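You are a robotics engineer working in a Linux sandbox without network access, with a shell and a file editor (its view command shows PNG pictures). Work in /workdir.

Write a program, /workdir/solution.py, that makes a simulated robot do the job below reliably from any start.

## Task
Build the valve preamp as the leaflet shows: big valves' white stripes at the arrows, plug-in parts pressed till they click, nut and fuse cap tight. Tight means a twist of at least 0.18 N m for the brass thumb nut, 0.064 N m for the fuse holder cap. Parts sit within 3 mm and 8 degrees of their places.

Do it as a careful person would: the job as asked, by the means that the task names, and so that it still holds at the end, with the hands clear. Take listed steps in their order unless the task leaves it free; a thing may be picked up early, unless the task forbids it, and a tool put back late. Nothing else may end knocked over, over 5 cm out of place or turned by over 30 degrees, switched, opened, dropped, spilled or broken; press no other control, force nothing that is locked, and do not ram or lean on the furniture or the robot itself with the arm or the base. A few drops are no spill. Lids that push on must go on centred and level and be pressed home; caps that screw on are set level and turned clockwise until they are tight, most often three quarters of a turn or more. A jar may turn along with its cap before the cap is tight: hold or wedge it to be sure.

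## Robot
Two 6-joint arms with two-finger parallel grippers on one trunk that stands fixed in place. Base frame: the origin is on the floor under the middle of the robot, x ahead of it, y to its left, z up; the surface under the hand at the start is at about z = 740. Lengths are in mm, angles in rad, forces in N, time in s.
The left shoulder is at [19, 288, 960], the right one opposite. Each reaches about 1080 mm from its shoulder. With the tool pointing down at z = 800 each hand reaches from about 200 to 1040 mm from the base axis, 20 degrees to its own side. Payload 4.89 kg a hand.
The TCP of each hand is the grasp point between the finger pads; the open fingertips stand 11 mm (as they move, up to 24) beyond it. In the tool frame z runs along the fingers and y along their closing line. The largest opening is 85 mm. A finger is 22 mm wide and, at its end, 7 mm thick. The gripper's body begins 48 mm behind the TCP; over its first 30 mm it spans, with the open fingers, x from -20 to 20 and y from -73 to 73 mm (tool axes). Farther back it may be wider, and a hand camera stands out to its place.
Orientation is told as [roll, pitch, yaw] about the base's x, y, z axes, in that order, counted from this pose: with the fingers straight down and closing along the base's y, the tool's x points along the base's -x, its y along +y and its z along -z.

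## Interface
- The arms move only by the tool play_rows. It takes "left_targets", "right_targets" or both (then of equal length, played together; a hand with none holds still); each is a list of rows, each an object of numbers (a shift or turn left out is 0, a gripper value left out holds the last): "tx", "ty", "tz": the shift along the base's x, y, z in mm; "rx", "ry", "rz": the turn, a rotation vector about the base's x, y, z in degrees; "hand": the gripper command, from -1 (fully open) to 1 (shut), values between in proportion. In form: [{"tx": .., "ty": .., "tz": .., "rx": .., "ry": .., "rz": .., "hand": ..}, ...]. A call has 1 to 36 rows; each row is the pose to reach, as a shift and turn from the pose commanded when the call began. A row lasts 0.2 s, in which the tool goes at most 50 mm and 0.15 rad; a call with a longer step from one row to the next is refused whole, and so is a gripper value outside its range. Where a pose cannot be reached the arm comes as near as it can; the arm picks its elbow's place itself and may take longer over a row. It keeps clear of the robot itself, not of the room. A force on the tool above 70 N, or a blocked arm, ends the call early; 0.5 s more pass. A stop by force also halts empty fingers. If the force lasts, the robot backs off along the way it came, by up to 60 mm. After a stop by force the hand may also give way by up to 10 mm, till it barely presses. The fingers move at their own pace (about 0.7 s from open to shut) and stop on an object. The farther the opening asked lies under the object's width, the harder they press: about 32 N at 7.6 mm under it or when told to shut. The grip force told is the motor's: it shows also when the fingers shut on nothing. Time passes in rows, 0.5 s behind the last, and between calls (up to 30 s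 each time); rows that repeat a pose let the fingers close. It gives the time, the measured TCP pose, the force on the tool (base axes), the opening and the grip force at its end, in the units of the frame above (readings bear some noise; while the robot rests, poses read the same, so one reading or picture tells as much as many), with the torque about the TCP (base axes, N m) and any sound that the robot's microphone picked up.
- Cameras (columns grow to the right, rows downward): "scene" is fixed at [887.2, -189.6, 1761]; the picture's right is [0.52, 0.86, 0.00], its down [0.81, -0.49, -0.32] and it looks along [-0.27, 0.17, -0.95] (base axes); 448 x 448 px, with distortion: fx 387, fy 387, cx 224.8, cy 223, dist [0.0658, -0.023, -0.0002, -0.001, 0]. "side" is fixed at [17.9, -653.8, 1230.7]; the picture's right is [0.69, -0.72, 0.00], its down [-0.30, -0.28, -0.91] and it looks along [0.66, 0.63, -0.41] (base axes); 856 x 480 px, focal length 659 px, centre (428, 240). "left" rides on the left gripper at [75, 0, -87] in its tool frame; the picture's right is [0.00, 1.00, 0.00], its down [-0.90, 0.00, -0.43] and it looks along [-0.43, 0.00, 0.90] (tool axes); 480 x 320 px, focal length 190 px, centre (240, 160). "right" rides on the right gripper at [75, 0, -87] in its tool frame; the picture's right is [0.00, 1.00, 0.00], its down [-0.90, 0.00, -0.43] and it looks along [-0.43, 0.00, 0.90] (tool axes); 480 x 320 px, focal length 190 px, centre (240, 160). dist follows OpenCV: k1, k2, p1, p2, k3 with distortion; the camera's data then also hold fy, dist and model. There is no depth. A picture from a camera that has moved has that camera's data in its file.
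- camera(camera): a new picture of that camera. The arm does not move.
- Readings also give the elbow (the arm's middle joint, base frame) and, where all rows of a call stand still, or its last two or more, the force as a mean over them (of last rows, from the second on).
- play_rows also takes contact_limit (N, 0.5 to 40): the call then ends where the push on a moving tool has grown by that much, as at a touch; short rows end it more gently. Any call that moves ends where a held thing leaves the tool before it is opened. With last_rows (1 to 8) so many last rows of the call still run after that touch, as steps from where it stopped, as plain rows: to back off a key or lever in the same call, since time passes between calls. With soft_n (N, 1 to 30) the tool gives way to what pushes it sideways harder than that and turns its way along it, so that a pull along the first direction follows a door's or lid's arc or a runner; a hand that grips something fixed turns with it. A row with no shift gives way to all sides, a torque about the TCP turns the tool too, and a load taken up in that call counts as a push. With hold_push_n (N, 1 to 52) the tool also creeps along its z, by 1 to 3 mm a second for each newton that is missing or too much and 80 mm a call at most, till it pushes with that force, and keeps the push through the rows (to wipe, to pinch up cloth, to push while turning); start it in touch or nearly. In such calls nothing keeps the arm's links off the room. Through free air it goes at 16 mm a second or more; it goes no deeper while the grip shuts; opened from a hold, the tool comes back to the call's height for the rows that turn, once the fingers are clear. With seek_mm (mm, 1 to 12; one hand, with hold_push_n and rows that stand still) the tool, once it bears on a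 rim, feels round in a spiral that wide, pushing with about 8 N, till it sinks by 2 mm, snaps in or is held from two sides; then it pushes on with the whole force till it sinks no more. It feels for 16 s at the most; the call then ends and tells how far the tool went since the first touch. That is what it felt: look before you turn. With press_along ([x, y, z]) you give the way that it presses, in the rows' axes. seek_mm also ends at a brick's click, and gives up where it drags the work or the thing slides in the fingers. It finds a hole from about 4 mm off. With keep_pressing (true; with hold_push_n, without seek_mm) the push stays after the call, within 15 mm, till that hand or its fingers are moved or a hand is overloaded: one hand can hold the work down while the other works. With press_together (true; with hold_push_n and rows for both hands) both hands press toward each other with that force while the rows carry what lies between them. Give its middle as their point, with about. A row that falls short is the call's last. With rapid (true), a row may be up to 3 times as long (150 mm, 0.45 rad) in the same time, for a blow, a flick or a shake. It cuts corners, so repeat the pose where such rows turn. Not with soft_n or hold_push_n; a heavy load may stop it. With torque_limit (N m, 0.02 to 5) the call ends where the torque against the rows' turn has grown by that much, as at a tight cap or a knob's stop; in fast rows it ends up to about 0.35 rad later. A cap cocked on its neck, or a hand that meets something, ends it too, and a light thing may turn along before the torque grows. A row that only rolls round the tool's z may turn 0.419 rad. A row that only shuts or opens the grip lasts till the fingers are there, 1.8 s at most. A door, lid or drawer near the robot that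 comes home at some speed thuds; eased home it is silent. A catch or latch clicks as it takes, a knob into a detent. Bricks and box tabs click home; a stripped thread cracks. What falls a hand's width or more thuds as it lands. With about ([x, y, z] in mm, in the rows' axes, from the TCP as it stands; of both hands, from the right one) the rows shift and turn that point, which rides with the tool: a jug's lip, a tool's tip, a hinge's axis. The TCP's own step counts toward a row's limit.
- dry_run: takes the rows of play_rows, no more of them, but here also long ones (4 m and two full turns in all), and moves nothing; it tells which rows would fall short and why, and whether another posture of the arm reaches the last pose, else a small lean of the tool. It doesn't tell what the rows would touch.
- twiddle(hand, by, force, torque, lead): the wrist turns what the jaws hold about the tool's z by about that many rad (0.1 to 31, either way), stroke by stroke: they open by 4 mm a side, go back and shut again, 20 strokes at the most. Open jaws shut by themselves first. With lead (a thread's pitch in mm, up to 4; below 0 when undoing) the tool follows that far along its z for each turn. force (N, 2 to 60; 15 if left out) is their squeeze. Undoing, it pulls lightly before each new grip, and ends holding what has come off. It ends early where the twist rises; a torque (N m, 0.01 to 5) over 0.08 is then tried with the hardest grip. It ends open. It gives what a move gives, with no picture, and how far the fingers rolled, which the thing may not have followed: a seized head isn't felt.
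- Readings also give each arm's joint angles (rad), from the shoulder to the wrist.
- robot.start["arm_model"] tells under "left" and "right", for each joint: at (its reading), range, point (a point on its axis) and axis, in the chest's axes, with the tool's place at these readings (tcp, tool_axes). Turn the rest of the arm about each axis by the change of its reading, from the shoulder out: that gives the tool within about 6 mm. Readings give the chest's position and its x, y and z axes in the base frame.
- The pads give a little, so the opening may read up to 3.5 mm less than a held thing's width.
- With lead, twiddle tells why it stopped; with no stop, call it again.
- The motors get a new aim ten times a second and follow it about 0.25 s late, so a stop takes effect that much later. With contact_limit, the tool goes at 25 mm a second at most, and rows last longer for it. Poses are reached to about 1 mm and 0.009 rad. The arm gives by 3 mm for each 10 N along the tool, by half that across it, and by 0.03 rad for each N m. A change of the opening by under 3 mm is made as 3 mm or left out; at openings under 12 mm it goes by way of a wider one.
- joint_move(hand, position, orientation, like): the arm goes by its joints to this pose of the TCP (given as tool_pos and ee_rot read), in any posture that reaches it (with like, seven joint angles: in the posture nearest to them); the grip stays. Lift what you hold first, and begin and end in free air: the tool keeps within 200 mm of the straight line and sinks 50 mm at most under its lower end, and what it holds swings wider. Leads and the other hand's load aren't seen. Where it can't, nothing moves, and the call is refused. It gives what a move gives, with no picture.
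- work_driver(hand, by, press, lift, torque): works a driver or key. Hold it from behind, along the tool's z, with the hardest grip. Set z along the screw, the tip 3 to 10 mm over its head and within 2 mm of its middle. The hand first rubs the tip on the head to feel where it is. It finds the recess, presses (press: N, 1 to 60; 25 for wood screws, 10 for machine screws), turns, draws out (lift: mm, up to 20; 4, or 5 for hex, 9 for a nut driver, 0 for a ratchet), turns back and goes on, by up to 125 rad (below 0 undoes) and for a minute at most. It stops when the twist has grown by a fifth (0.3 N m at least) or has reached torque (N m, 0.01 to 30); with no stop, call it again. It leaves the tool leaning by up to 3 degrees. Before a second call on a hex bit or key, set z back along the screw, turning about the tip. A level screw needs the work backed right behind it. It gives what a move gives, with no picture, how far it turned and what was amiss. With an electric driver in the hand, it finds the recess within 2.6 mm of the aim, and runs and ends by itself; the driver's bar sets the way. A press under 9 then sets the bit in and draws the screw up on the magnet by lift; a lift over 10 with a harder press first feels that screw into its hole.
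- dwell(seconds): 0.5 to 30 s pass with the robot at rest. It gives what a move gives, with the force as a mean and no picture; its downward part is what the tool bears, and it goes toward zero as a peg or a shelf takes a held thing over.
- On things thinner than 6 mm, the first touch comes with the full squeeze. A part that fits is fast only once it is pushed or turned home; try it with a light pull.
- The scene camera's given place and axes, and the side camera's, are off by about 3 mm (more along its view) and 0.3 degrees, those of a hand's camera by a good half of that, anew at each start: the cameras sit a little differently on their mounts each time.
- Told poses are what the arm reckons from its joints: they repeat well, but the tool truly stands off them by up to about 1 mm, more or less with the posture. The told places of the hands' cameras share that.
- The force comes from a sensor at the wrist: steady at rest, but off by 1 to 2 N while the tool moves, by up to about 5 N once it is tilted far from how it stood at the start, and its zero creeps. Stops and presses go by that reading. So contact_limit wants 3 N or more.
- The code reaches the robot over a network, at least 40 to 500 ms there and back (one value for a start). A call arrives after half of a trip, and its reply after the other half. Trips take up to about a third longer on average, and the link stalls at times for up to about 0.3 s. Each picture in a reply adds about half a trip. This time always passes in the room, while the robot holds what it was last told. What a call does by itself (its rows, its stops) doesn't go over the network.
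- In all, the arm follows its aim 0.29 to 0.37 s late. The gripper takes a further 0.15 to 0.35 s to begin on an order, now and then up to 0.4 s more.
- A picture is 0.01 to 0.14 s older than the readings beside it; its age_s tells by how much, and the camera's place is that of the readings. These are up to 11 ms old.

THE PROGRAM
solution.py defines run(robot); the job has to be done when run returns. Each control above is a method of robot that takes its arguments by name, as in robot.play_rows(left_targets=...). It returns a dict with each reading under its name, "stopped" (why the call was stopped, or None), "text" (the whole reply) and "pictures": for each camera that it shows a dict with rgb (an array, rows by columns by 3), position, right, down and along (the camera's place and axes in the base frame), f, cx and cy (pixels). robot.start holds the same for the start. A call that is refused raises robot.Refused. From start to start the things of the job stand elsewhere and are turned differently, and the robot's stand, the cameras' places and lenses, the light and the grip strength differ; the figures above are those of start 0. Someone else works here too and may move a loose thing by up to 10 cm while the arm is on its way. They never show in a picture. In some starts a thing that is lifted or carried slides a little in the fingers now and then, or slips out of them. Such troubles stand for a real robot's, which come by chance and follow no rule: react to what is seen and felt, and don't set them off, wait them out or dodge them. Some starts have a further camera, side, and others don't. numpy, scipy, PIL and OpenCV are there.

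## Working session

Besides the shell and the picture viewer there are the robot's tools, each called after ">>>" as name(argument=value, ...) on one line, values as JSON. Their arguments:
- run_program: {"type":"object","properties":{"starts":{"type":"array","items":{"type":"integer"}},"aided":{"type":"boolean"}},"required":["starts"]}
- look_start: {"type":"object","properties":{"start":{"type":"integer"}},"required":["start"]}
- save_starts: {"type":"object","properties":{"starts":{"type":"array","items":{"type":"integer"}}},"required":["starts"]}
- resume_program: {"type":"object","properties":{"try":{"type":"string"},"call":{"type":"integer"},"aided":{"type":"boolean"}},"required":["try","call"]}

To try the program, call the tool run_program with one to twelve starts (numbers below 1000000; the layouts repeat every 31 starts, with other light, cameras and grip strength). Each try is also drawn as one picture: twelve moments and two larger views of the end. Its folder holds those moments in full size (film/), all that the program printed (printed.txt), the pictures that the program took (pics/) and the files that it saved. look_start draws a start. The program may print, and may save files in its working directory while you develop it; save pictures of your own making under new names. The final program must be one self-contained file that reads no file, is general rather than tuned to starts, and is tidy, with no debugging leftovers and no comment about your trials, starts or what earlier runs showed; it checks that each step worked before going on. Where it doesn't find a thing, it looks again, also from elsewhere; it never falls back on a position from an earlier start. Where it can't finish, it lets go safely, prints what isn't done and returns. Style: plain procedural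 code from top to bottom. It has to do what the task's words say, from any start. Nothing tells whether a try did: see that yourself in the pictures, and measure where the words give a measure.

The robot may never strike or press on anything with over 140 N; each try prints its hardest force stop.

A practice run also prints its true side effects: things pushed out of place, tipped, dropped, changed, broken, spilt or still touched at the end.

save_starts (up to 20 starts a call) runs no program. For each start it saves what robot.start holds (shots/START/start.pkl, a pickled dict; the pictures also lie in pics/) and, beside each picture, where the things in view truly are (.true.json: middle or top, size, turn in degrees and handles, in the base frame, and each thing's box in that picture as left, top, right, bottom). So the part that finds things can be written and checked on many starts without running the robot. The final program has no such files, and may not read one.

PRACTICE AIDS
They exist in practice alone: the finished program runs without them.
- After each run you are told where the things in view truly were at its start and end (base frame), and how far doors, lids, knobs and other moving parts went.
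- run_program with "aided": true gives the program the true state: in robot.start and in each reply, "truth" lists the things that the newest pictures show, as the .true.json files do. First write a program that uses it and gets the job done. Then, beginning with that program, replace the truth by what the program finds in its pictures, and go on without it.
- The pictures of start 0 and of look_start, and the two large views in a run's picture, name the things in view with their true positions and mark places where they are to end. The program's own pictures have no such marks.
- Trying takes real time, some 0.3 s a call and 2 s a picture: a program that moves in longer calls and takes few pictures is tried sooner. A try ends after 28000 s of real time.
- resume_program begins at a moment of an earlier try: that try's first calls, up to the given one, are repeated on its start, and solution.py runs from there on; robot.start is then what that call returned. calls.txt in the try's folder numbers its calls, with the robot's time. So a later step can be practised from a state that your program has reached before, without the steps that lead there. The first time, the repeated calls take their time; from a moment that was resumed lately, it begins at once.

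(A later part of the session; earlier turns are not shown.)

```bash
cd /workdir; python3 build.py dev/hook.py dev/wrap.py; cat dev/hook.py dev/wrap.py build.py; cat dev/rep.py; rm -f tmp/show_*.pkl
```

```text
import pickle as _pk, os as _os, time as _time, traceback as _tb
def log(*a):
    with open('log.txt','a') as f: print(*a,file=f)
class Spy:
    def __init__(s,robot): s.r=robot; s.start=robot.start; s.Refused=robot.Refused; s.n=0; s.truth={}; s.t0=_time.time(); s.pics=0; s.save=True
    def __getattr__(s,name):
        def call(**kw):
            import sys
            who=[f.name for f in _tb.extract_stack()[:-1] if f.name not in('play','<module>','<lambda>','<listcomp>','<dictcomp>')][-3:]
            r=getattr(s.r,name)(**kw); s.n+=1
            if r.get('truth') is not None: s.last_truth=r['truth']
            if name=='camera':
                if s.save: _pk.dump(dict(pictures=r['pictures'],truth=r.get('truth'),read={k:v for k,v in cell.reading.items() if k not in('pictures','truth')},mount=dict(cell.mount),who=who),open('v%04d.pkl'%s.n,'wb'))
                log(s.n,'camera',kw['camera'],'/'.join(who)); return r
            extra=[l for l in r['text'].split('\n') if not l.startswith(('left_','right_','t:','chest','left joints','right joints','taken','stops so','stopped in'))]
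            opts={k:v for k,v in kw.items() if not k.endswith('_targets') and k!='rapid'}
            log(s.n,name if name!='play_rows' else '','/'.join(who),opts or '','t',r.get('t'),'real',round(_time.time()-s.t0),('STOP '+r['stopped'].split(';')[0]) if r.get('stopped') else '',extra or '')
            if 't' in r:
                for h in HANDS:
                    if h+'_targets' in kw or kw.get('hand')==h: log('     ',h[0],r[h+'_tool_pos'],r[h+'_ee_rot'],'F',r[h+'_wrist_force'],'T',r[h+'_torque'],'w',r[h+'_gripper_width'],r[h+'_gripper_force'])
            return r
        return call


# ---- dev wrappers: log estimates against the truth, snapshot state for resume
np.set_printoptions(precision=1,suppress=True,linewidth=200)
NAMES={'rubber transformer pad':'pad','ring transformer':'transformer','steel clamp disc':'disc','brass thumb nut':'nut','cartridge fuse':'fuse','fuse holder cap':'cap','rectifier valve':'rectifier','output valve':'output','filter capacitor':'capacitor','small input valve':'small','valve shield':'shield','large gain knob':'knob'}
def _truth(part):
    T=[t for t in getattr(cell.robot,'last_truth',None) or [] if NAMES.get(t['name'])==part.kind]
    return min(T,key=lambda t:norm(t['centre']-part.middle),default=None)
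def _cmp(part,rot=None):
    t=_truth(part); s='est %s tilt %.1f'%(part.middle,np.degrees(np.arccos(np.clip(part.axis[2],-1,1))))
    if t:
        e=part.middle-t['centre']; s+=' true %s tilt %s yaw %s err %s'%(t['centre'],t['tilt'],t['yaw'],e)
        if rot is not None: s+=' errtool %s'%(e@rot)
    return s
def _state(tag):
    for h,p in cell.held.items():
        q=held_part(h); s=''
        if p.stripe is not None:
            d=tool_pose(h)[1]@p.stripe; s=' estyaw %.1f chassis %.1f'%(np.degrees(wrap(np.arctan2(d[1],d[0])+np.pi/2)),np.degrees(wrap(cell.chassis[3])))
        log('#',tag,h,p.kind,'intool',p.middle,(p.axis*57.3),'foot %.1f'%foot_height(h),_cmp(q,tool_pose(h)[1])+s)
def _wrap(name,before=None,after=None):
    f=globals()[name]
    def g(*a,**k):
        if before: before(*a,**k)
        try: r=f(*a,**k)
        except Trouble as e:
            if not hasattr(e,'told'): log('#! TROUBLE in',name,e); e.told=True
            raise
        if after: after(r,*a,**k)
        return r
    globals()[name]=g
def _snap(kind,site,again):
    log('#### install',kind,site,'call',cell.robot.n,'t',cell.reading.get('t'))
    _pk.dump({k:v for k,v in vars(cell).items() if k not in('robot','reading')},open('cell%04d.pkl'%cell.robot.n,'wb'))
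_wrap('install',_snap,lambda r,kind,site,again:log('# done',kind,site,_cmp(seated_part(kind,site))))
for _n in 'close_on take show hand_over bring_to_site lower push turn_to_arrow'.split(): _wrap(_n,None,lambda r,*a,_n=_n,**k:_state(_n+' '+str(r if _n in('lower','push') else '')))
_wrap('plan_grip',None,lambda g,part,pl:log('# grip',part.kind,g.hand,'room %.1f gap %s lean %.0f'%(g.room,g.gap,np.degrees(np.arccos(-g.rot[2,2]))),'score %.2f ev %.2f'%(part.score,part.evidence),_cmp(part)))
_wrap('refit_held',None,lambda r,*a:log('# refit found %.2f'%r.found))
_fe=fit_edges
def fit_edges(*a,**k):
    r=_fe(*a,**k); cell.last_found=r[1]; return r
_wrap('relocate_chassis',None,lambda r,*a:log('# chassis %.2f'%cell.last_found,cell.chassis[:3],'%.2f'%np.degrees(cell.chassis[3])))
_wrap('sits_in_place',None,lambda r,*a:log('# sits',r))
_wrap('stripe_in_front',None,lambda r,p,v,f:log('# stripe_error %.1f'%np.degrees(np.arctan2(np.cross(f,r)[2],f@r))))
_wrap('put_down',None,lambda r,*a:log('# put_down',_cmp(r)))
_wrap('right_way_round',None,lambda r,p,v:v[0].get('foreign') and log('# way round %.2f -> %.2f flipped'%(p.evidence,r.evidence),r.axis@p.axis<0))
_wrap('update_parts',None,lambda r,*a:log('# loose',len(cell.loose),'missed',[p.kind for p in cell.loose if p.missed]))
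_wrap('take_stock',None,lambda r:_pk.dump(dict(chassis=cell.chassis,mat=cell.mat,mount=cell.mount,table=cell.table),open('bench.pkl','wb')))
_ts=take_stock
def take_stock():
    import fcntl
    while True:
        for i in range(7):
            f=open('/workdir/tmp/slot%d'%i,'w')
            try: fcntl.flock(f,fcntl.LOCK_EX|fcntl.LOCK_NB)
            except OSError: f.close(); continue
            try: return _ts()
            finally: f.close()
        __import__('select').select([],[],[],3)
_run=run
def run(robot):
    _pk.dump(robot.start,open('start.pkl','wb'))
    try: _run(Spy(robot))
    except BaseException:
        log('#! CRASH',_tb.format_exc()); print(_tb.format_exc()[-400:])
    log('#### end t',cell.reading.get('t'))
import glob,sys
src=''.join(open(f).read() for f in sorted(glob.glob('/workdir/src/*.py')))
open('/workdir/dev/sol.py','w').write(src)
if len(sys.argv)>1:
    open('/workdir/solution.py','w').write(src+''.join(open(f).read() for f in sys.argv[1:] if f!='final'))
# rep.py NNN : compact report of a batch
import sys,glob,re
for d in sorted(glob.glob('/workdir/runs/%s_*'%sys.argv[1])):
    try: L=open(d+'/log.txt').read().split('\n')
    except OSError: continue
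    out=[]; step=''; st=[]; ch=[]; rf=[]
    for i,l in enumerate(L):
        if l.startswith('#### install'): step=l.split()[3]+':'+l.split()[2][:5]
        m=re.match(r'(\d+) ',l)
        if m: n=m.group(1)
        if l.startswith('#!'): out.append('%s@%s %s'%(step,n,l[14:]))
        if re.search('heard: (?!snap)',l): out.append('%s@%s %s'%(step,n,re.search('heard: [^\']*',l).group(0)))
        if l.startswith('# sits False') or l.startswith('# put_down') or l.startswith('# regrip') or 'flipped True' in l: out.append('%s@%s %s'%(step,n,l[2:14]))
        if 'STOP' in l and not re.search('as much as was asked|torque grew|rose to the torque|sank and bears',l): out.append('%s@%s %s'%(step,n,l[l.index('STOP'):][:130]))
        if 'out of reach' in l and 'dry_run' not in l and not l.startswith('#'): out.append('%s@%s short:%s'%(step,n,l.split()[1]))
        if l.startswith('# stripe_error'): st.append(l.split()[-1])
        if l.startswith('# done') and step[-5:] in('recti','outpu') and 'yaw' in l and st: st[-1]+='/%d'%((float(re.search(r'yaw (\S+)',l).group(1))-cy+180)%360-180)
        if l.startswith('# chassis'): cy=float(l.split()[-1]); ch.append(float(l.split()[2]))
        if l.startswith('# refit'): rf.append(float(l.split()[-1]))
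    print(d.split('start')[-1],'L%d'%(int(d.split('start')[-1])%31),[l for l in L if l.startswith('#### end')][-1:],'stripe',' '.join(st),'minfound chassis',min(ch,default=0),'refit',min(rf,default=0))
    last=None
    for o in out:
        if re.sub(r'@\d+','',o)!=last: print('    ',o)
        last=re.sub(r'@\d+','',o)
```

```bash
cd /workdir; cat src/40_parts.py src/50_finding.py
```

```text
# ---------------------------------------------------------------- the parts

# Each part is round about its axis. Sections from its foot up: heights, radii, colour,
# and how plainly the lower rim, the sides and the upper rim show as edges.
SECTIONS = dict(
    pad=[(0, 4, 28, 28, "rubber", 1, 0, 1)],
    transformer=[(0, 7, 24, 29, "copper", 0.5, 1, 0), (7, 23, 29, 29, "copper", 0.5, 1, 0.3), (23, 30, 29, 24, "copper", 0, 1, 0.5)],
    disc=[(0, 3, 25, 25, "steel", 0.5, 0, 1), (3, 6, 11, 11, "steel", 0, 0, 0.5)],
    nut=[(0, 5, 7.5, 7.5, "brass", 0, 0, 0), (5, 13, 12.7, 12.7, "brass", 1, 1, 1)],
    fuse=[(0, 6, 3.1, 3.1, "steel", 1, 1, 1), (6, 26, 3, 3, "glass", 0, 0.5, 0), (26, 32, 3.1, 3.1, "steel", 1, 1, 3)],
    cap=[(0, 23, 11.3, 11.3, "black", 1, 1, 1), (23, 24, 7.5, 7.5, "steel", 0, 0, 1)],
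    rectifier=[(0, 12, 9, 9, "glass", 0, 0, 0), (12, 32, 15, 15, "brown", 1, 2, 1), (32, 68, 14.5, 21, "glass", 0, 0.7, 0),
               (68, 85, 21, 14, "glass", 0, 0.7, 0), (85, 104, 14, 11, "glass", 0, 1, 0.7)],
    output=[(0, 12, 9, 9, "glass", 0, 0, 0), (12, 32, 15, 15, "black", 1, 2, 1), (32, 84, 14.3, 14.3, "glass", 0, 1, 0.5),
            (84, 90, 14.3, 9, "glass", 0, 1, 0.5)],
    capacitor=[(0, 43, 12.4, 12.4, "blue", 1, 1, 0.5), (43, 44, 10.5, 10.5, "steel", 0, 0, 1)],
    small=[(0, 6, 6.2, 6.2, "glass", 0.7, 1, 0), (6, 45, 10.4, 10.4, "glass", 0.3, 1, 0), (45, 51, 10.4, 6.5, "glass", 0, 1.5, 0.3),
           (51, 56, 6.5, 2, "glass", 0, 0.5, 0)],
    shield=[(0, 62, 14.6, 14.6, "steel", 1, 1, 1)],
    knob=[(0, 18, 14.5, 14.5, "cream", 1, 1, 0.7), (18, 18.5, 12.3, 12.3, "brass", 0, 0, 1)])
# What shows through the glass, in the same form.
INSIDES = dict(small=[(15.3, 41.5, 8.5, 8.5, "glass", 2, 0, 2)], output=[(46, 68, 7.9, 7.9, "glass", 0, 1, 0)],
               rectifier=[(48, 72, 7.9, 7.9, "glass", 0, 1, 0)])
COUNTS = dict(transformer=1, capacitor=2, pad=1, rectifier=1, disc=1, output=2, nut=1, shield=2, knob=1, cap=1, small=2, fuse=1)
KEYED = ("rectifier", "output")
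HOLES = dict(pad=11, transformer=12, disc=3.7, nut=2.8, shield=6)
LENGTH = {kind: sections[-1][1] for kind, sections in SECTIONS.items()}
RADIUS = {kind: max(max(section[2:4]) for section in sections) for kind, sections in SECTIONS.items()}


def make_part(kind, middle, axis):
    """A part in a pose. Its evidence is what has spoken so far for its top being the end that the axis points to."""
    return SimpleNamespace(kind=kind, middle=np.array(middle, float), axis=unit(axis), evidence=0.0, missed=False, doubted=False)


def changed(part, **changes):
    return SimpleNamespace(**dict(vars(part), **changes))


def along_part(part, height):
    """The point of a part's axis at this height over its foot."""
    return part.middle + (height - LENGTH[part.kind] / 2) * part.axis


def radius_at(kind, height):
    return max([r0 + (r1 - r0) * (height - h0) / (h1 - h0) for h0, h1, r0, r1, *_ in SECTIONS[kind] if h0 <= height <= h1] + [0])


def outline(part, eye):
    """The edges that a part shows to a camera: points, directions and weights."""
    foot, axis = along_part(part, 0), part.axis
    eye_height = (eye - foot) @ axis
    near, sideways, _ = frame(axis, eye - foot + 1e-3).T
    distance = (eye - foot) @ near + 1e-6
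    angles = (np.arange(16) + 0.5) * np.pi / 8
    outward = np.outer(np.cos(angles), near) + np.outer(np.sin(angles), sideways)
    around, length, edges = np.cross(axis, outward), LENGTH[part.kind], []
    for h0, h1, r0, r1, _, lower, sides, upper in SECTIONS[part.kind] + INSIDES.get(part.kind, []):
        horizon = (r0 + (r1 - r0) / (h1 - h0) * (eye_height - h0)) / distance
        for height, radius, weight, end_on in ((h0, r0, lower, eye_height < h0 < 8), (h1, r1, upper, eye_height > h1 > length - 8)):
            if weight:
                shown = end_on | (np.cos(angles) > horizon)
                edges.append((foot + height * axis + radius * outward, around, weight * radius / 10 * shown))
        if sides and abs(horizon) < 1:
            for sign in (-1, 1):
                out = horizon * near + sign * np.sqrt(1 - horizon ** 2) * sideways
                points, directions, weights = line(foot + h0 * axis + r0 * out, foot + h1 * axis + r1 * out, 2 + int(h1 - h0) // 8)
                foreshortening = distance / np.hypot(distance, eye_height - (h0 + h1) / 2)
                edges.append((points, directions, weights * sides * (h1 - h0) / 4 / len(points) * foreshortening))
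    if part.kind in HOLES and eye_height > length:
        edges.append((foot + length * axis + HOLES[part.kind] * outward, around, np.full(16, HOLES[part.kind] / 10)))
    points, directions, weights = joined(edges)
    return points[weights > 0], directions[weights > 0], weights[weights > 0]


def behind_chassis(eye, points):
    share = (DECK_Z - eye[2]) / np.minimum(points[..., 2:] - eye[2], -1)
    crossing = np.abs(local(cell.chassis, eye + share * (points - eye)))
    return (points[..., 2] < DECK_Z - 2) & (crossing[..., 0] < CHASSIS_HALF[0] + 1) & (crossing[..., 1] < CHASSIS_HALF[1] + 1)


def rings_of(part, margin=0.0):
    """Points on the rims of a part's sections; their convex hull wraps the part."""
    across = RING @ frame(part.axis).T
    return np.concatenate([along_part(part, height) + (radius + margin) * across for h0, h1, r0, r1, *_ in SECTIONS[part.kind]
                           for height, radius in ((h0 - margin, r0), (h1 + margin, r1))])


def views_of(point, views, count):
    """The nearest views that have this point in the picture."""
    showing = [view for view in views if sample(view["free"], project(view, point)[None, None])[0, 0] > 0.5]
    return sorted(showing, key=lambda view: norm(view["eye"] - point))[:count]


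def refine(part, views, spread, lean, reaches=(2.5, 1.5, 1, 0.7), axes=np.eye(3)):
    """The part shifted and tilted so that its outline fits the pictures; its found is the share of its edges that show.

    spread is how far it may shift along these axes; lean is how far it may tilt about their y, and across that.
    """
    outlines = [outline(part, view["eye"]) for view in views]
    outlines = [(*edges[:2], edges[2] * ~behind_chassis(view["eye"], edges[0])) for view, edges in zip(views, outlines)]
    tilts = frame(part.axis, axes[:, 1] + 1e-4)[:, :2]

    def model(x):
        rot = turn(tilts @ x[3:5])
        return [(shifted(view, x[5:]), (points - part.middle) @ rot.T + part.middle + axes @ x[:3], directions @ rot.T, weights)
                for view, (points, directions, weights) in zip(views, outlines)]
    slack = [1.0] * 3 * any("foreign" in view for view in views)
    x, found = fit_edges(model, np.zeros(5 + len(slack)), np.r_[spread, np.broadcast_to(lean, 2), slack], reaches)
    return changed(part, middle=part.middle + axes @ x[:3], axis=turn(tilts @ x[3:5]) @ part.axis, found=found, slack=x[5:])


def shifted(view, shift):
    """One arm does not know the other's place exactly, so its camera may be shifted in a fit to what the other holds."""
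    return dict(view, eye=view["eye"] + shift @ view["axes"]) if "foreign" in view else view


def moved(part, rot, shift):
    return changed(part, middle=rot @ part.middle + shift, axis=rot @ part.axis)


def flipped(part):
    return changed(part, axis=-part.axis, evidence=-part.evidence)


# ---------------------------------------------------------------- telling parts from what lies behind them

# Brightness, redness and blueness, all as logarithms against the mat, and roughness: their means, then their spreads.
PALETTE = dict(
    mat=((0, 0, 0, -3.9), (0.25, 0.014, 0.016, 0.45)),
    wood=((0.3, 0.165, -0.31, -3.6), (0.25, 0.02, 0.03, 0.45)),
    red=((-0.5, 0.55, -0.12, -3.3), (0.4, 0.2, 0.03, 0.7)),
    cork=((-0.05, 0.27, -0.42, -2.2), (0.35, 0.035, 0.06, 0.6)),
    rubber=((-0.58, 0.05, -0.075, -3.1), (0.12, 0.015, 0.018, 0.8)),
    black=((-1.0, 0.055, -0.07, -2.3), (0.33, 0.035, 0.045, 0.55)),
    copper=((-0.6, 0.6, -0.72, -2.0), (0.45, 0.11, 0.2, 0.7)),
    steel=((0.1, 0.04, -0.06, -2.9), (0.38, 0.03, 0.045, 0.75)),
    brass=((0.25, 0.22, -0.75, -2.3), (0.45, 0.08, 0.22, 0.6)),
    glass=((-0.45, 0.05, -0.1, -2.3), (0.25, 0.04, 0.055, 0.5)),
    brown=((-0.6, 0.48, -0.39, -2.5), (0.28, 0.07, 0.09, 0.5)),
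    blue=((-0.78, -0.19, 0.44, -2.5), (0.3, 0.12, 0.14, 0.6)),
    cream=((0.35, 0.1, -0.2, -2.5), (0.4, 0.025, 0.05, 0.65)))
BACKDROPS = ("mat", "wood", "red", "cork")
MATERIALS = [name for name in PALETTE if name not in BACKDROPS]
RIVALS = dict(brown=("black", "glass", "steel"), black=("brown",))
# To tell a part's ends apart: the radius of a ring, how deep it lies under each end (in glass),
# and a mix of the logarithms of red, green and blue that is over the last value at the top only.
ENDS = dict(capacitor=(5, 0, (1, 0, -1), -0.3), knob=(8, 0, (1, 0, -1), 0.6), cap=(3.5, 0, (0, 1, 0), -1.1),
            shield=(9.3, 0, (0, 1, 0), -0.7), small=(3.5, 14, (-1, 0, 0), 0.2))
SURE = 0.8
STEEL = MATERIALS.index("steel")
TABLE_LOW, TABLE_HIGH = np.array([-900.0, 3.0, 0.0]), np.array([-3.0, 590.0, 0.0])
SEATS = dict(pad=[(-220, 110, 14)], disc=[(-320, 110, 15)], fuse=[(-90, -105, 16)], rectifier=[(u, 105, 53) for u in (215, 290, 365)],
             output=[(u, 105, 46) for u in (215, 290, 365)], small=[(215, 15, 30), (280, 15, 30)])
LEAFLET_HALF, LEAFLET_HEIGHT, LEAFLET_LEAN = 210.0, 302.0, np.pi / 6
FITTINGS = dict(bolt=(9.7, 54), rect=(16.5, 12), out1=(16.5, 12), out2=(16.5, 12), filter1=(15.7, 12), filter2=(15.7, 12),
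                input1=(15.8, 9), input2=(15.8, 9), fuse=(7, 20), gain=(6, 14))


def post(pose, u, v, radius, height):
    return placed(pose, np.concatenate([RING * radius + [u, v, h] for h in (0, height)]))


def leaflet_points(across, up):
    """Points of the leaflet's sheet in its own axes, which start under the middle of its lower edge."""
    return np.stack(np.broadcast_arrays(across, np.sin(LEAFLET_LEAN) * up, 5 + np.cos(LEAFLET_LEAN) * up), -1)


def measure_grey(views):
    """Each hand camera's colour for the mat, against which it judges all other colours."""
    spots = placed(cell.mat, lattice(np.linspace(-330, 330, 40), np.linspace(-140, 140, 20), [0]).reshape(1, -1, 3))
    for hand in HANDS:
        colours = [sample(view["image"], pixels)[(sample(view["free"], pixels) > 0.9) & ~behind_chassis(view["eye"], spots)]
                   for view in views if view["hand"] == hand for pixels in [project(view, spots)]]
        cell.grey[hand] = np.median(np.concatenate(colours), 0).astype(np.float32)


def halved(image):
    return cv2.resize(image, None, fx=0.5, fy=0.5, interpolation=cv2.INTER_AREA)


def likeness(view):
    """How well each pixel of the halved picture goes with each colour of the palette."""
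    red, green, blue = np.log((halved(view["image"]) / cell.grey[view["hand"]] * 100 + 12) / 112).transpose(2, 0, 1)
    rough = np.log(np.sqrt(halved(cv2.GaussianBlur(view["edges"][..., 2], (0, 0), 1.5))) + 0.01)
    traits = green, red - green, blue - green, rough
    return {name: (1 + sum(((trait - m) / s) ** 2 for trait, m, s in zip(traits, means, spreads)) / 5) ** -4.5
            / float(np.prod(spreads)) for name, (means, spreads) in PALETTE.items()}


def silhouettes(view, shapes):
    image = np.zeros(view["free"].shape, np.float32)
    for points in shapes:
        paint(image, view, points, 1)
    return halved(image)


def fit_signs(views, images, points, signs, guess, spread):
    """The pose on the table at which the images have these signs at these points; the guess is in the mat's axes."""
    def pose_of(numbers):
        return np.r_[placed(cell.mat, [numbers[0], numbers[1], TABLE_Z - MAT_Z]), cell.mat[3] + numbers[2]]

    def score(trials):
        spots = np.array([placed(pose_of(numbers), points) for numbers in trials])
        return sum(sample(image * halved(view["free"]), project(view, spots) / 2 - 0.25) @ signs for view, image in zip(views, images))
    return pose_of(search(score, guess, spread, 14, 400)[0])


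def find_table(views):
    """The table's front right corner: it is bright within the two edges that meet there, and dark beyond them."""
    brights = [np.clip(halved(view["image"][..., 1]) / cell.grey[view["hand"]][1] * 5 - 3.5, -1, 1) for view in views]
    insets = np.array([-14, -7, -2, 2, 7, 14])
    front, right = lattice(np.linspace(-880, -30, 30), insets, [0]), lattice(-insets, np.linspace(30, 330, 12), [0])
    front, right = front.reshape(-1, 3), right.reshape(-1, 3)
    cell.table = fit_signs(views, brights, np.r_[front, right], np.sign(np.r_[front[:, 1], -right[:, 0]]), (447, -212, 0), (12, 12, 0.02))


def find_leaflet(views):
    """The leaflet stands behind the mat: wood shows before and beside its sheet, and none within it."""
    views = views_of(placed(cell.mat, [0, 260, 0]), views, 14)
    woods = [like["wood"] / sum(like.values()) - 0.5 for like in map(likeness, views)]
    across, up = np.linspace(-1, 1, 24), np.linspace(10, 100, 6)
    points, signs = [], []
    for inset in (-24, -12, -4, 4, 12, 24):
        points += [leaflet_points(across * LEAFLET_HALF, inset)] + [leaflet_points(s * (LEAFLET_HALF - inset), up) for s in (-1, 1)]
        signs += [-np.sign(inset)] * (len(across) + 2 * len(up))
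    cell.leaflet = fit_signs(views, woods, np.concatenate(points), signs, (0, 260, 0), (60, 50, 0.2))


def weigh_colours(view):
    """Note how much each pixel speaks for each material rather than for the backdrop, and where the backdrop is known."""
    like = likeness(view)
    chassis = placed(cell.chassis, box_surface((-153, -88, -48), (153, 88, 0), 400))
    stands = [post(cell.mat, u, v, radius + 3, height + 1) for u, v, radius, height in STANDS]
    backdrop = like["mat"] + like["wood"] + like["red"] * silhouettes(view, [chassis]) + like["cork"] * silhouettes(view, stands)
    rest = sum(like[name] for name in MATERIALS) + like["cork"]
    against = {name: backdrop + sum(like[rival] for rival in RIVALS.get(name, ())) for name in MATERIALS}
    view["signs"] = np.vstack([(like[name] - against[name]) / (like[name] + against[name] + 0.25 * (rest - like[name]) + 0.02)
                               for name in MATERIALS])
    table = placed(cell.table, box_surface(TABLE_LOW, TABLE_HIGH, 40))
    sheet = leaflet_points(*lattice(np.linspace(-1, 1, 9) * (LEAFLET_HALF + 6), np.linspace(-4, LEAFLET_HEIGHT, 9)).reshape(-1, 2).T)
    clutter = [placed(cell.leaflet, np.r_[sheet, sheet * [1, 1.2, 0]])]
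    clutter += [post(cell.chassis, *SITES[site], radius + 1, height + 1) for site, (radius, height) in FITTINGS.items()]
    brightest = halved(view["image"]).max(2)
    glare = brightest > max(215, 0.96 * brightest.max())
    view["known"] = halved(view["free"]) * silhouettes(view, [table]) * (1 - silhouettes(view, clutter)) * np.where(glare, 0.15, 1).astype(np.float32)


def ground_height(points):
    """Height of the table, the mat or the chassis under these points."""
    on_mat = (np.abs(local(cell.mat, points))[..., :2] < MAT_HALF).all(-1)
    on_deck = (np.abs(local(cell.chassis, points))[..., :2] < CHASSIS_HALF).all(-1)
    return np.where(on_deck, DECK_Z, np.where(on_mat, MAT_Z, TABLE_Z))


def skin(kind):
    """Patches of a part's surface about its middle: points, normals scaled by the areas, and materials."""
    patches, sections, hole = [], SECTIONS[kind], HOLES.get(kind, 0)
    for i, (h0, h1, r0, r1, material, *_) in enumerate(sections):
        count = int(np.ceil((h1 - h0) / 12))
        for k in range(count):
            share, ring = (k + 0.5) / count, RING[k % 2::2]
            radius = r0 + (r1 - r0) * share
            patches.append((ring * radius + UP * (h0 + (h1 - h0) * share), (ring * (h1 - h0) + UP * (r0 - r1)) * radius / count, material))
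        below, above = sections[i - 1][3] if i else 0, sections[i + 1][2] if i + 1 < len(sections) else 0
        for height, outer, inner, way in ((h0, r0, max(below, hole), -1), (h1, r1, max(above, hole), 1)):
            if outer > inner + 1:
                for ring, share in ((RING[::2], 0.35), (RING[1::2], 0.8)):
                    patches.append((ring * (inner + (outer - inner) * share) + UP * height,
                                    np.tile(UP * way * (outer ** 2 - inner ** 2) / 4, (6, 1)), material))
    points, normals = joined([patch[:2] for patch in patches])
    # Only their bases tell the big valves apart.
    normals *= np.repeat([2.5 if kind in KEYED and patch[2] != "glass" else 1 for patch in patches], 6)[:, None]
    return points - UP * LENGTH[kind] / 2, normals, np.repeat([MATERIALS.index(patch[2]) for patch in patches], 6)


def colour_score(kind, middles, axes, views):
    """For each pose of a part: how well the pictures show its materials where it would be seen, from -1 to 1."""
    points, normals, materials = skin(kind)
    sideways = unit(np.cross(axes, (0.6, 0.8, 0.01)))
    rots = np.stack([sideways, np.cross(axes, sideways), axes], 1)
    points, normals = (middles[:, None] + points @ rots).astype(np.float32), (normals @ rots).astype(np.float32)
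    # Steel that does not face upward only mirrors the ground.
    normals[:, materials == STEEL] *= np.clip(unit(normals[:, materials == STEEL])[..., 2:], 0.1, 1)
    total, seen, whole = np.zeros((3, len(middles)))
    for view in views:
        near = (sample(view["free"], project(view, middles)[None])[0] > 0) & (norm(middles - view["eye"]) < 400)
        if near.any():
            sight = view["eye"].astype(np.float32) - points[near]
            area = np.maximum(np.einsum("ijk,ijk->ij", sight, normals[near]), 0) / norm(view["eye"] - middles[near])[:, None] ** 3
            pixels = project(view, points[near]) / 2 - 0.25
            weights = area * sample(view["known"], pixels) * ~behind_chassis(view["eye"], points[near])
            pixels[..., 1] += materials * len(view["known"])
            total[near] += (weights * sample(view["signs"], pixels)).sum(1)
            seen[near] += weights.sum(1)
            whole[near] += area.sum(1)
    return total / (0.7 * seen + 0.3 * whole + 0.2 * RADIUS[kind] ** 2 / 200 ** 2) - 0.04 * unrest(kind, middles, axes)


def ground_gap(kind, middles, axes):
    """How high the lowest point of a part in each of these poses would be over the ground."""
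    lowest = np.array([middles + (h - LENGTH[kind] / 2) * axes + r * (axes * axes[:, 2:] - UP) / (norm(axes[:, :2])[:, None] + 0.05)
                       for h0, h1, r0, r1, *_ in SECTIONS[kind] for h, r in ((h0, r0), (h1, r1))])
    return (lowest[..., 2] - ground_height(lowest)).min(0)


def unrest(kind, middles, axes):
    """How far a part in each of these poses would hang in the air or sink into the ground."""
    gap, stands = ground_gap(kind, middles, axes), np.array(STANDS)
    by_stand = (norm(local(cell.mat, middles)[:, None, :2] - stands[:, :2]) - stands[:, 2]).min(1)
    leeway = np.where(axes[:, 2] > 0.995, np.where(by_stand < 5, 13, 1.5), np.where(by_stand < LENGTH[kind] / 2, 13, 6))
    return np.maximum(-gap - 1.5, 0) + np.maximum(gap - leeway, 0)


def right_way_round(part, views):
    """The part with its axis pointing to its top, where only the colours of its two ends tell top from foot."""
    radius, depth, mix, middling = ENDS[part.kind]
    evidence = part.evidence
    for view, way in product(views, (1, -1)):
        end, outward = part.middle + way * part.axis * LENGTH[part.kind] / 2, way * part.axis
        points = np.concatenate([end + radius * RING @ frame(outward).T - d * outward for d in np.linspace(0, depth, 6)])
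        pixels, facing = project(view, points)[None], 0.5 if depth else outward @ unit(view["eye"] - end) - 0.25
        weight = max(facing, 0) * (200 / norm(view["eye"] - end)) ** 2
        weight *= (sample(view["free"], pixels) * ~behind_chassis(view["eye"], points)).mean()
        colour = np.log((sample(view["image"], pixels)[0].mean(0) / cell.grey[view["hand"]] * 100 + 12) / 112)
        evidence += way * weight * np.clip(colour @ mix - middling, -0.4, 0.4)
    part = changed(part, evidence=evidence)
    return part if evidence >= 0 else flipped(part)


def likely_poses(kind, views, spots, axes, height, count):
    """The few best poses of a part with one of these axes, its middle at this height over the spots of a grid."""
    materials = {MATERIALS.index(section[4]) for section in SECTIONS[kind]}
    probes = spots + UP * (height + (LENGTH[kind] / 2 * axes[0][2] if materials == {STEEL} else 0))
    total, seen = np.zeros((2,) + spots.shape[:2])
    for view in views:
        pixels = project(view, probes) / 2 - 0.25
        weights = sample(view["known"], pixels) / norm(probes - view["eye"]) ** 2 * ~behind_chassis(view["eye"], probes)
        total += weights * np.max([sample(view["signs"], pixels + [0, m * len(view["known"])]) for m in materials], 0)
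        seen += weights
    promise = cv2.GaussianBlur(total / (seen + 250 ** -2), (0, 0), RADIUS[kind] / 10)
    best = spots.reshape(-1, 3)[np.argsort(-promise.ravel())[:count * (75 if len(axes) > 1 else 375)]] + UP * height
    middles, axes = np.repeat(best, len(axes), 0), np.tile(axes, (len(best), 1))
    scores, poses = colour_score(kind, middles, axes, views), []
    while len(poses) < count and scores.max() > 0:
        i = scores.argmax()
        poses.append(make_part(kind, middles[i], axes[i]))
        scores[(norm(middles - middles[i]) < max(0.4 * LENGTH[kind], RADIUS[kind])) & (axes @ axes[i] > 0.7)] = -1
    return poses


def guesses_for(kind, views, spots, count):
    """Where a part might stand, lie or sit on its stand."""
    guesses = likely_poses(kind, views, spots, [UP], LENGTH[kind] / 2, count)
    guesses += [make_part(kind, placed(cell.mat, seat), UP) for seat in SEATS.get(kind, [])]
    if LENGTH[kind] > RADIUS[kind] * 1.1:
        ways = [heading(a) for a in np.arange(0, 2 * np.pi, np.pi / (10 if LENGTH[kind] > 50 else 6))]
        guesses += likely_poses(kind, views, spots, ways, RADIUS[kind] + 1, count)
    return guesses


def settle(part, views, shift=3.0, lean=0.15):
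    """The part moved to where the pictures' colours and edges put it; its score tells how sure that is."""
    views, kind = views_of(part.middle, views, 10), part.kind
    if not views:
        return changed(part, score=0)
    tilts = frame(part.axis)[:, :2].T
    numbers, _ = search(lambda x: colour_score(kind, part.middle + x[:, :3], unit(part.axis + x[:, 3:] @ tilts), views),
                        np.zeros(5), [shift] * 3 + [lean] * 2, 5, 48)
    rough = changed(part, middle=part.middle + numbers[:3], axis=unit(part.axis + numbers[3:] @ tilts))
    fits = [refine(rough, views, [3] * 3, 0.15)]
    if rough.axis[2] > 0.85:
        level = ground_height(rough.middle) + LENGTH[kind] / 2
        level += 12 * (kind in ("pad", "disc") and rough.middle[2] > level + 7)
        fits.append(refine(changed(rough, middle=np.r_[rough.middle[:2], level], axis=UP), views, [3, 3, 0.3], 0.002))
    elif rough.axis[2] < 0.3 and kind in ENDS:
        fits = [refine(right_way_round(fits[0], views), views, [1] * 3, 0.05, (1, 0.7))]
    elif rough.axis[2] < 0.3:
        fits.append(refine(flipped(rough), views, [3] * 3, 0.15))
    for fit in fits:
        fit.score = rate_fit(fit, views) + 0.15 * (fit.axis[2] > 0.9999)
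    best = max(fits, key=lambda fit: fit.score)
    gap = ground_gap(kind, best.middle[None], best.axis[None])[0]
    return changed(best, middle=best.middle - UP * np.clip(gap, -2.5, 0))


def rate_fit(fit, views):
    """How sure a fit is: by its colours and edges, more so for the fuse in its stand, less where grips have come to nothing."""
    on_stand = fit.kind == "fuse" and norm(fit.middle - placed(cell.mat, SEATS["fuse"][0])) < 4
    failures = sum(grip.kind == fit.kind and norm(grip.middle - fit.middle) < 15 for grip in cell.failed)
    return colour_score(fit.kind, fit.middle[None], fit.axis[None], views)[0] + 3 * fit.found + 0.5 * on_stand - 0.15 * min(failures, 2)


def sunk_in(part, other):
    """Whether one part would reach deep into another."""
    offsets = np.array([along_part(part, LENGTH[part.kind] * share) for share in (0.2, 0.5, 0.8)]) - along_part(other, 0)
    return any(0 < offset @ other.axis < LENGTH[other.kind] and
               norm(np.cross(offset, other.axis)) < radius_at(other.kind, offset @ other.axis) + 0.4 * RADIUS[part.kind] for offset in offsets)


def set_aside(part, views):
    """Keep a part's pixels from speaking for any other part."""
    for view in views:
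        view["known"] *= 1 - silhouettes(view, [rings_of(part, 1.5)])


def best_fit(kind, views, spots, others):
    """The likeliest part of this kind that is clear of the others, from many guesses if a few bring no plain result."""
    fits = []
    for count in (4, 16):
        if not any(fit.score > SURE + 0.5 for fit in fits):
            fits += [fit for fit in (settle(guess, views) for guess in guesses_for(kind, views, spots, count))
                     if fit.score > SURE and fit.found > 0.2 and not any(sunk_in(fit, other) for other in others)]
    return max(fits, key=lambda fit: fit.score, default=None)


def find_parts(views, known, near=None):
    """Search these views for the parts that are not among the known ones, everywhere or around a point."""
    low, high = TABLE_LOW, TABLE_HIGH
    if near is not None:
        low, high = np.maximum(low, local(cell.table, near) - 160), np.minimum(high, local(cell.table, near) + 160)
    spots = placed(cell.table, lattice(np.arange(low[0], high[0], 5), np.arange(low[1], high[1], 5), [0])[:, :, 0])
    spots[..., 2] = ground_height(spots)
    parts = []
    for part in known:
        set_aside(part, views)
    for kind, count in COUNTS.items():
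        for _ in range(count - sum(part.kind == kind for part in known + parts)):
            part = best_fit(kind, views, spots, known + parts)
            if part:
                parts.append(part)
                set_aside(part, views)
    return parts
```

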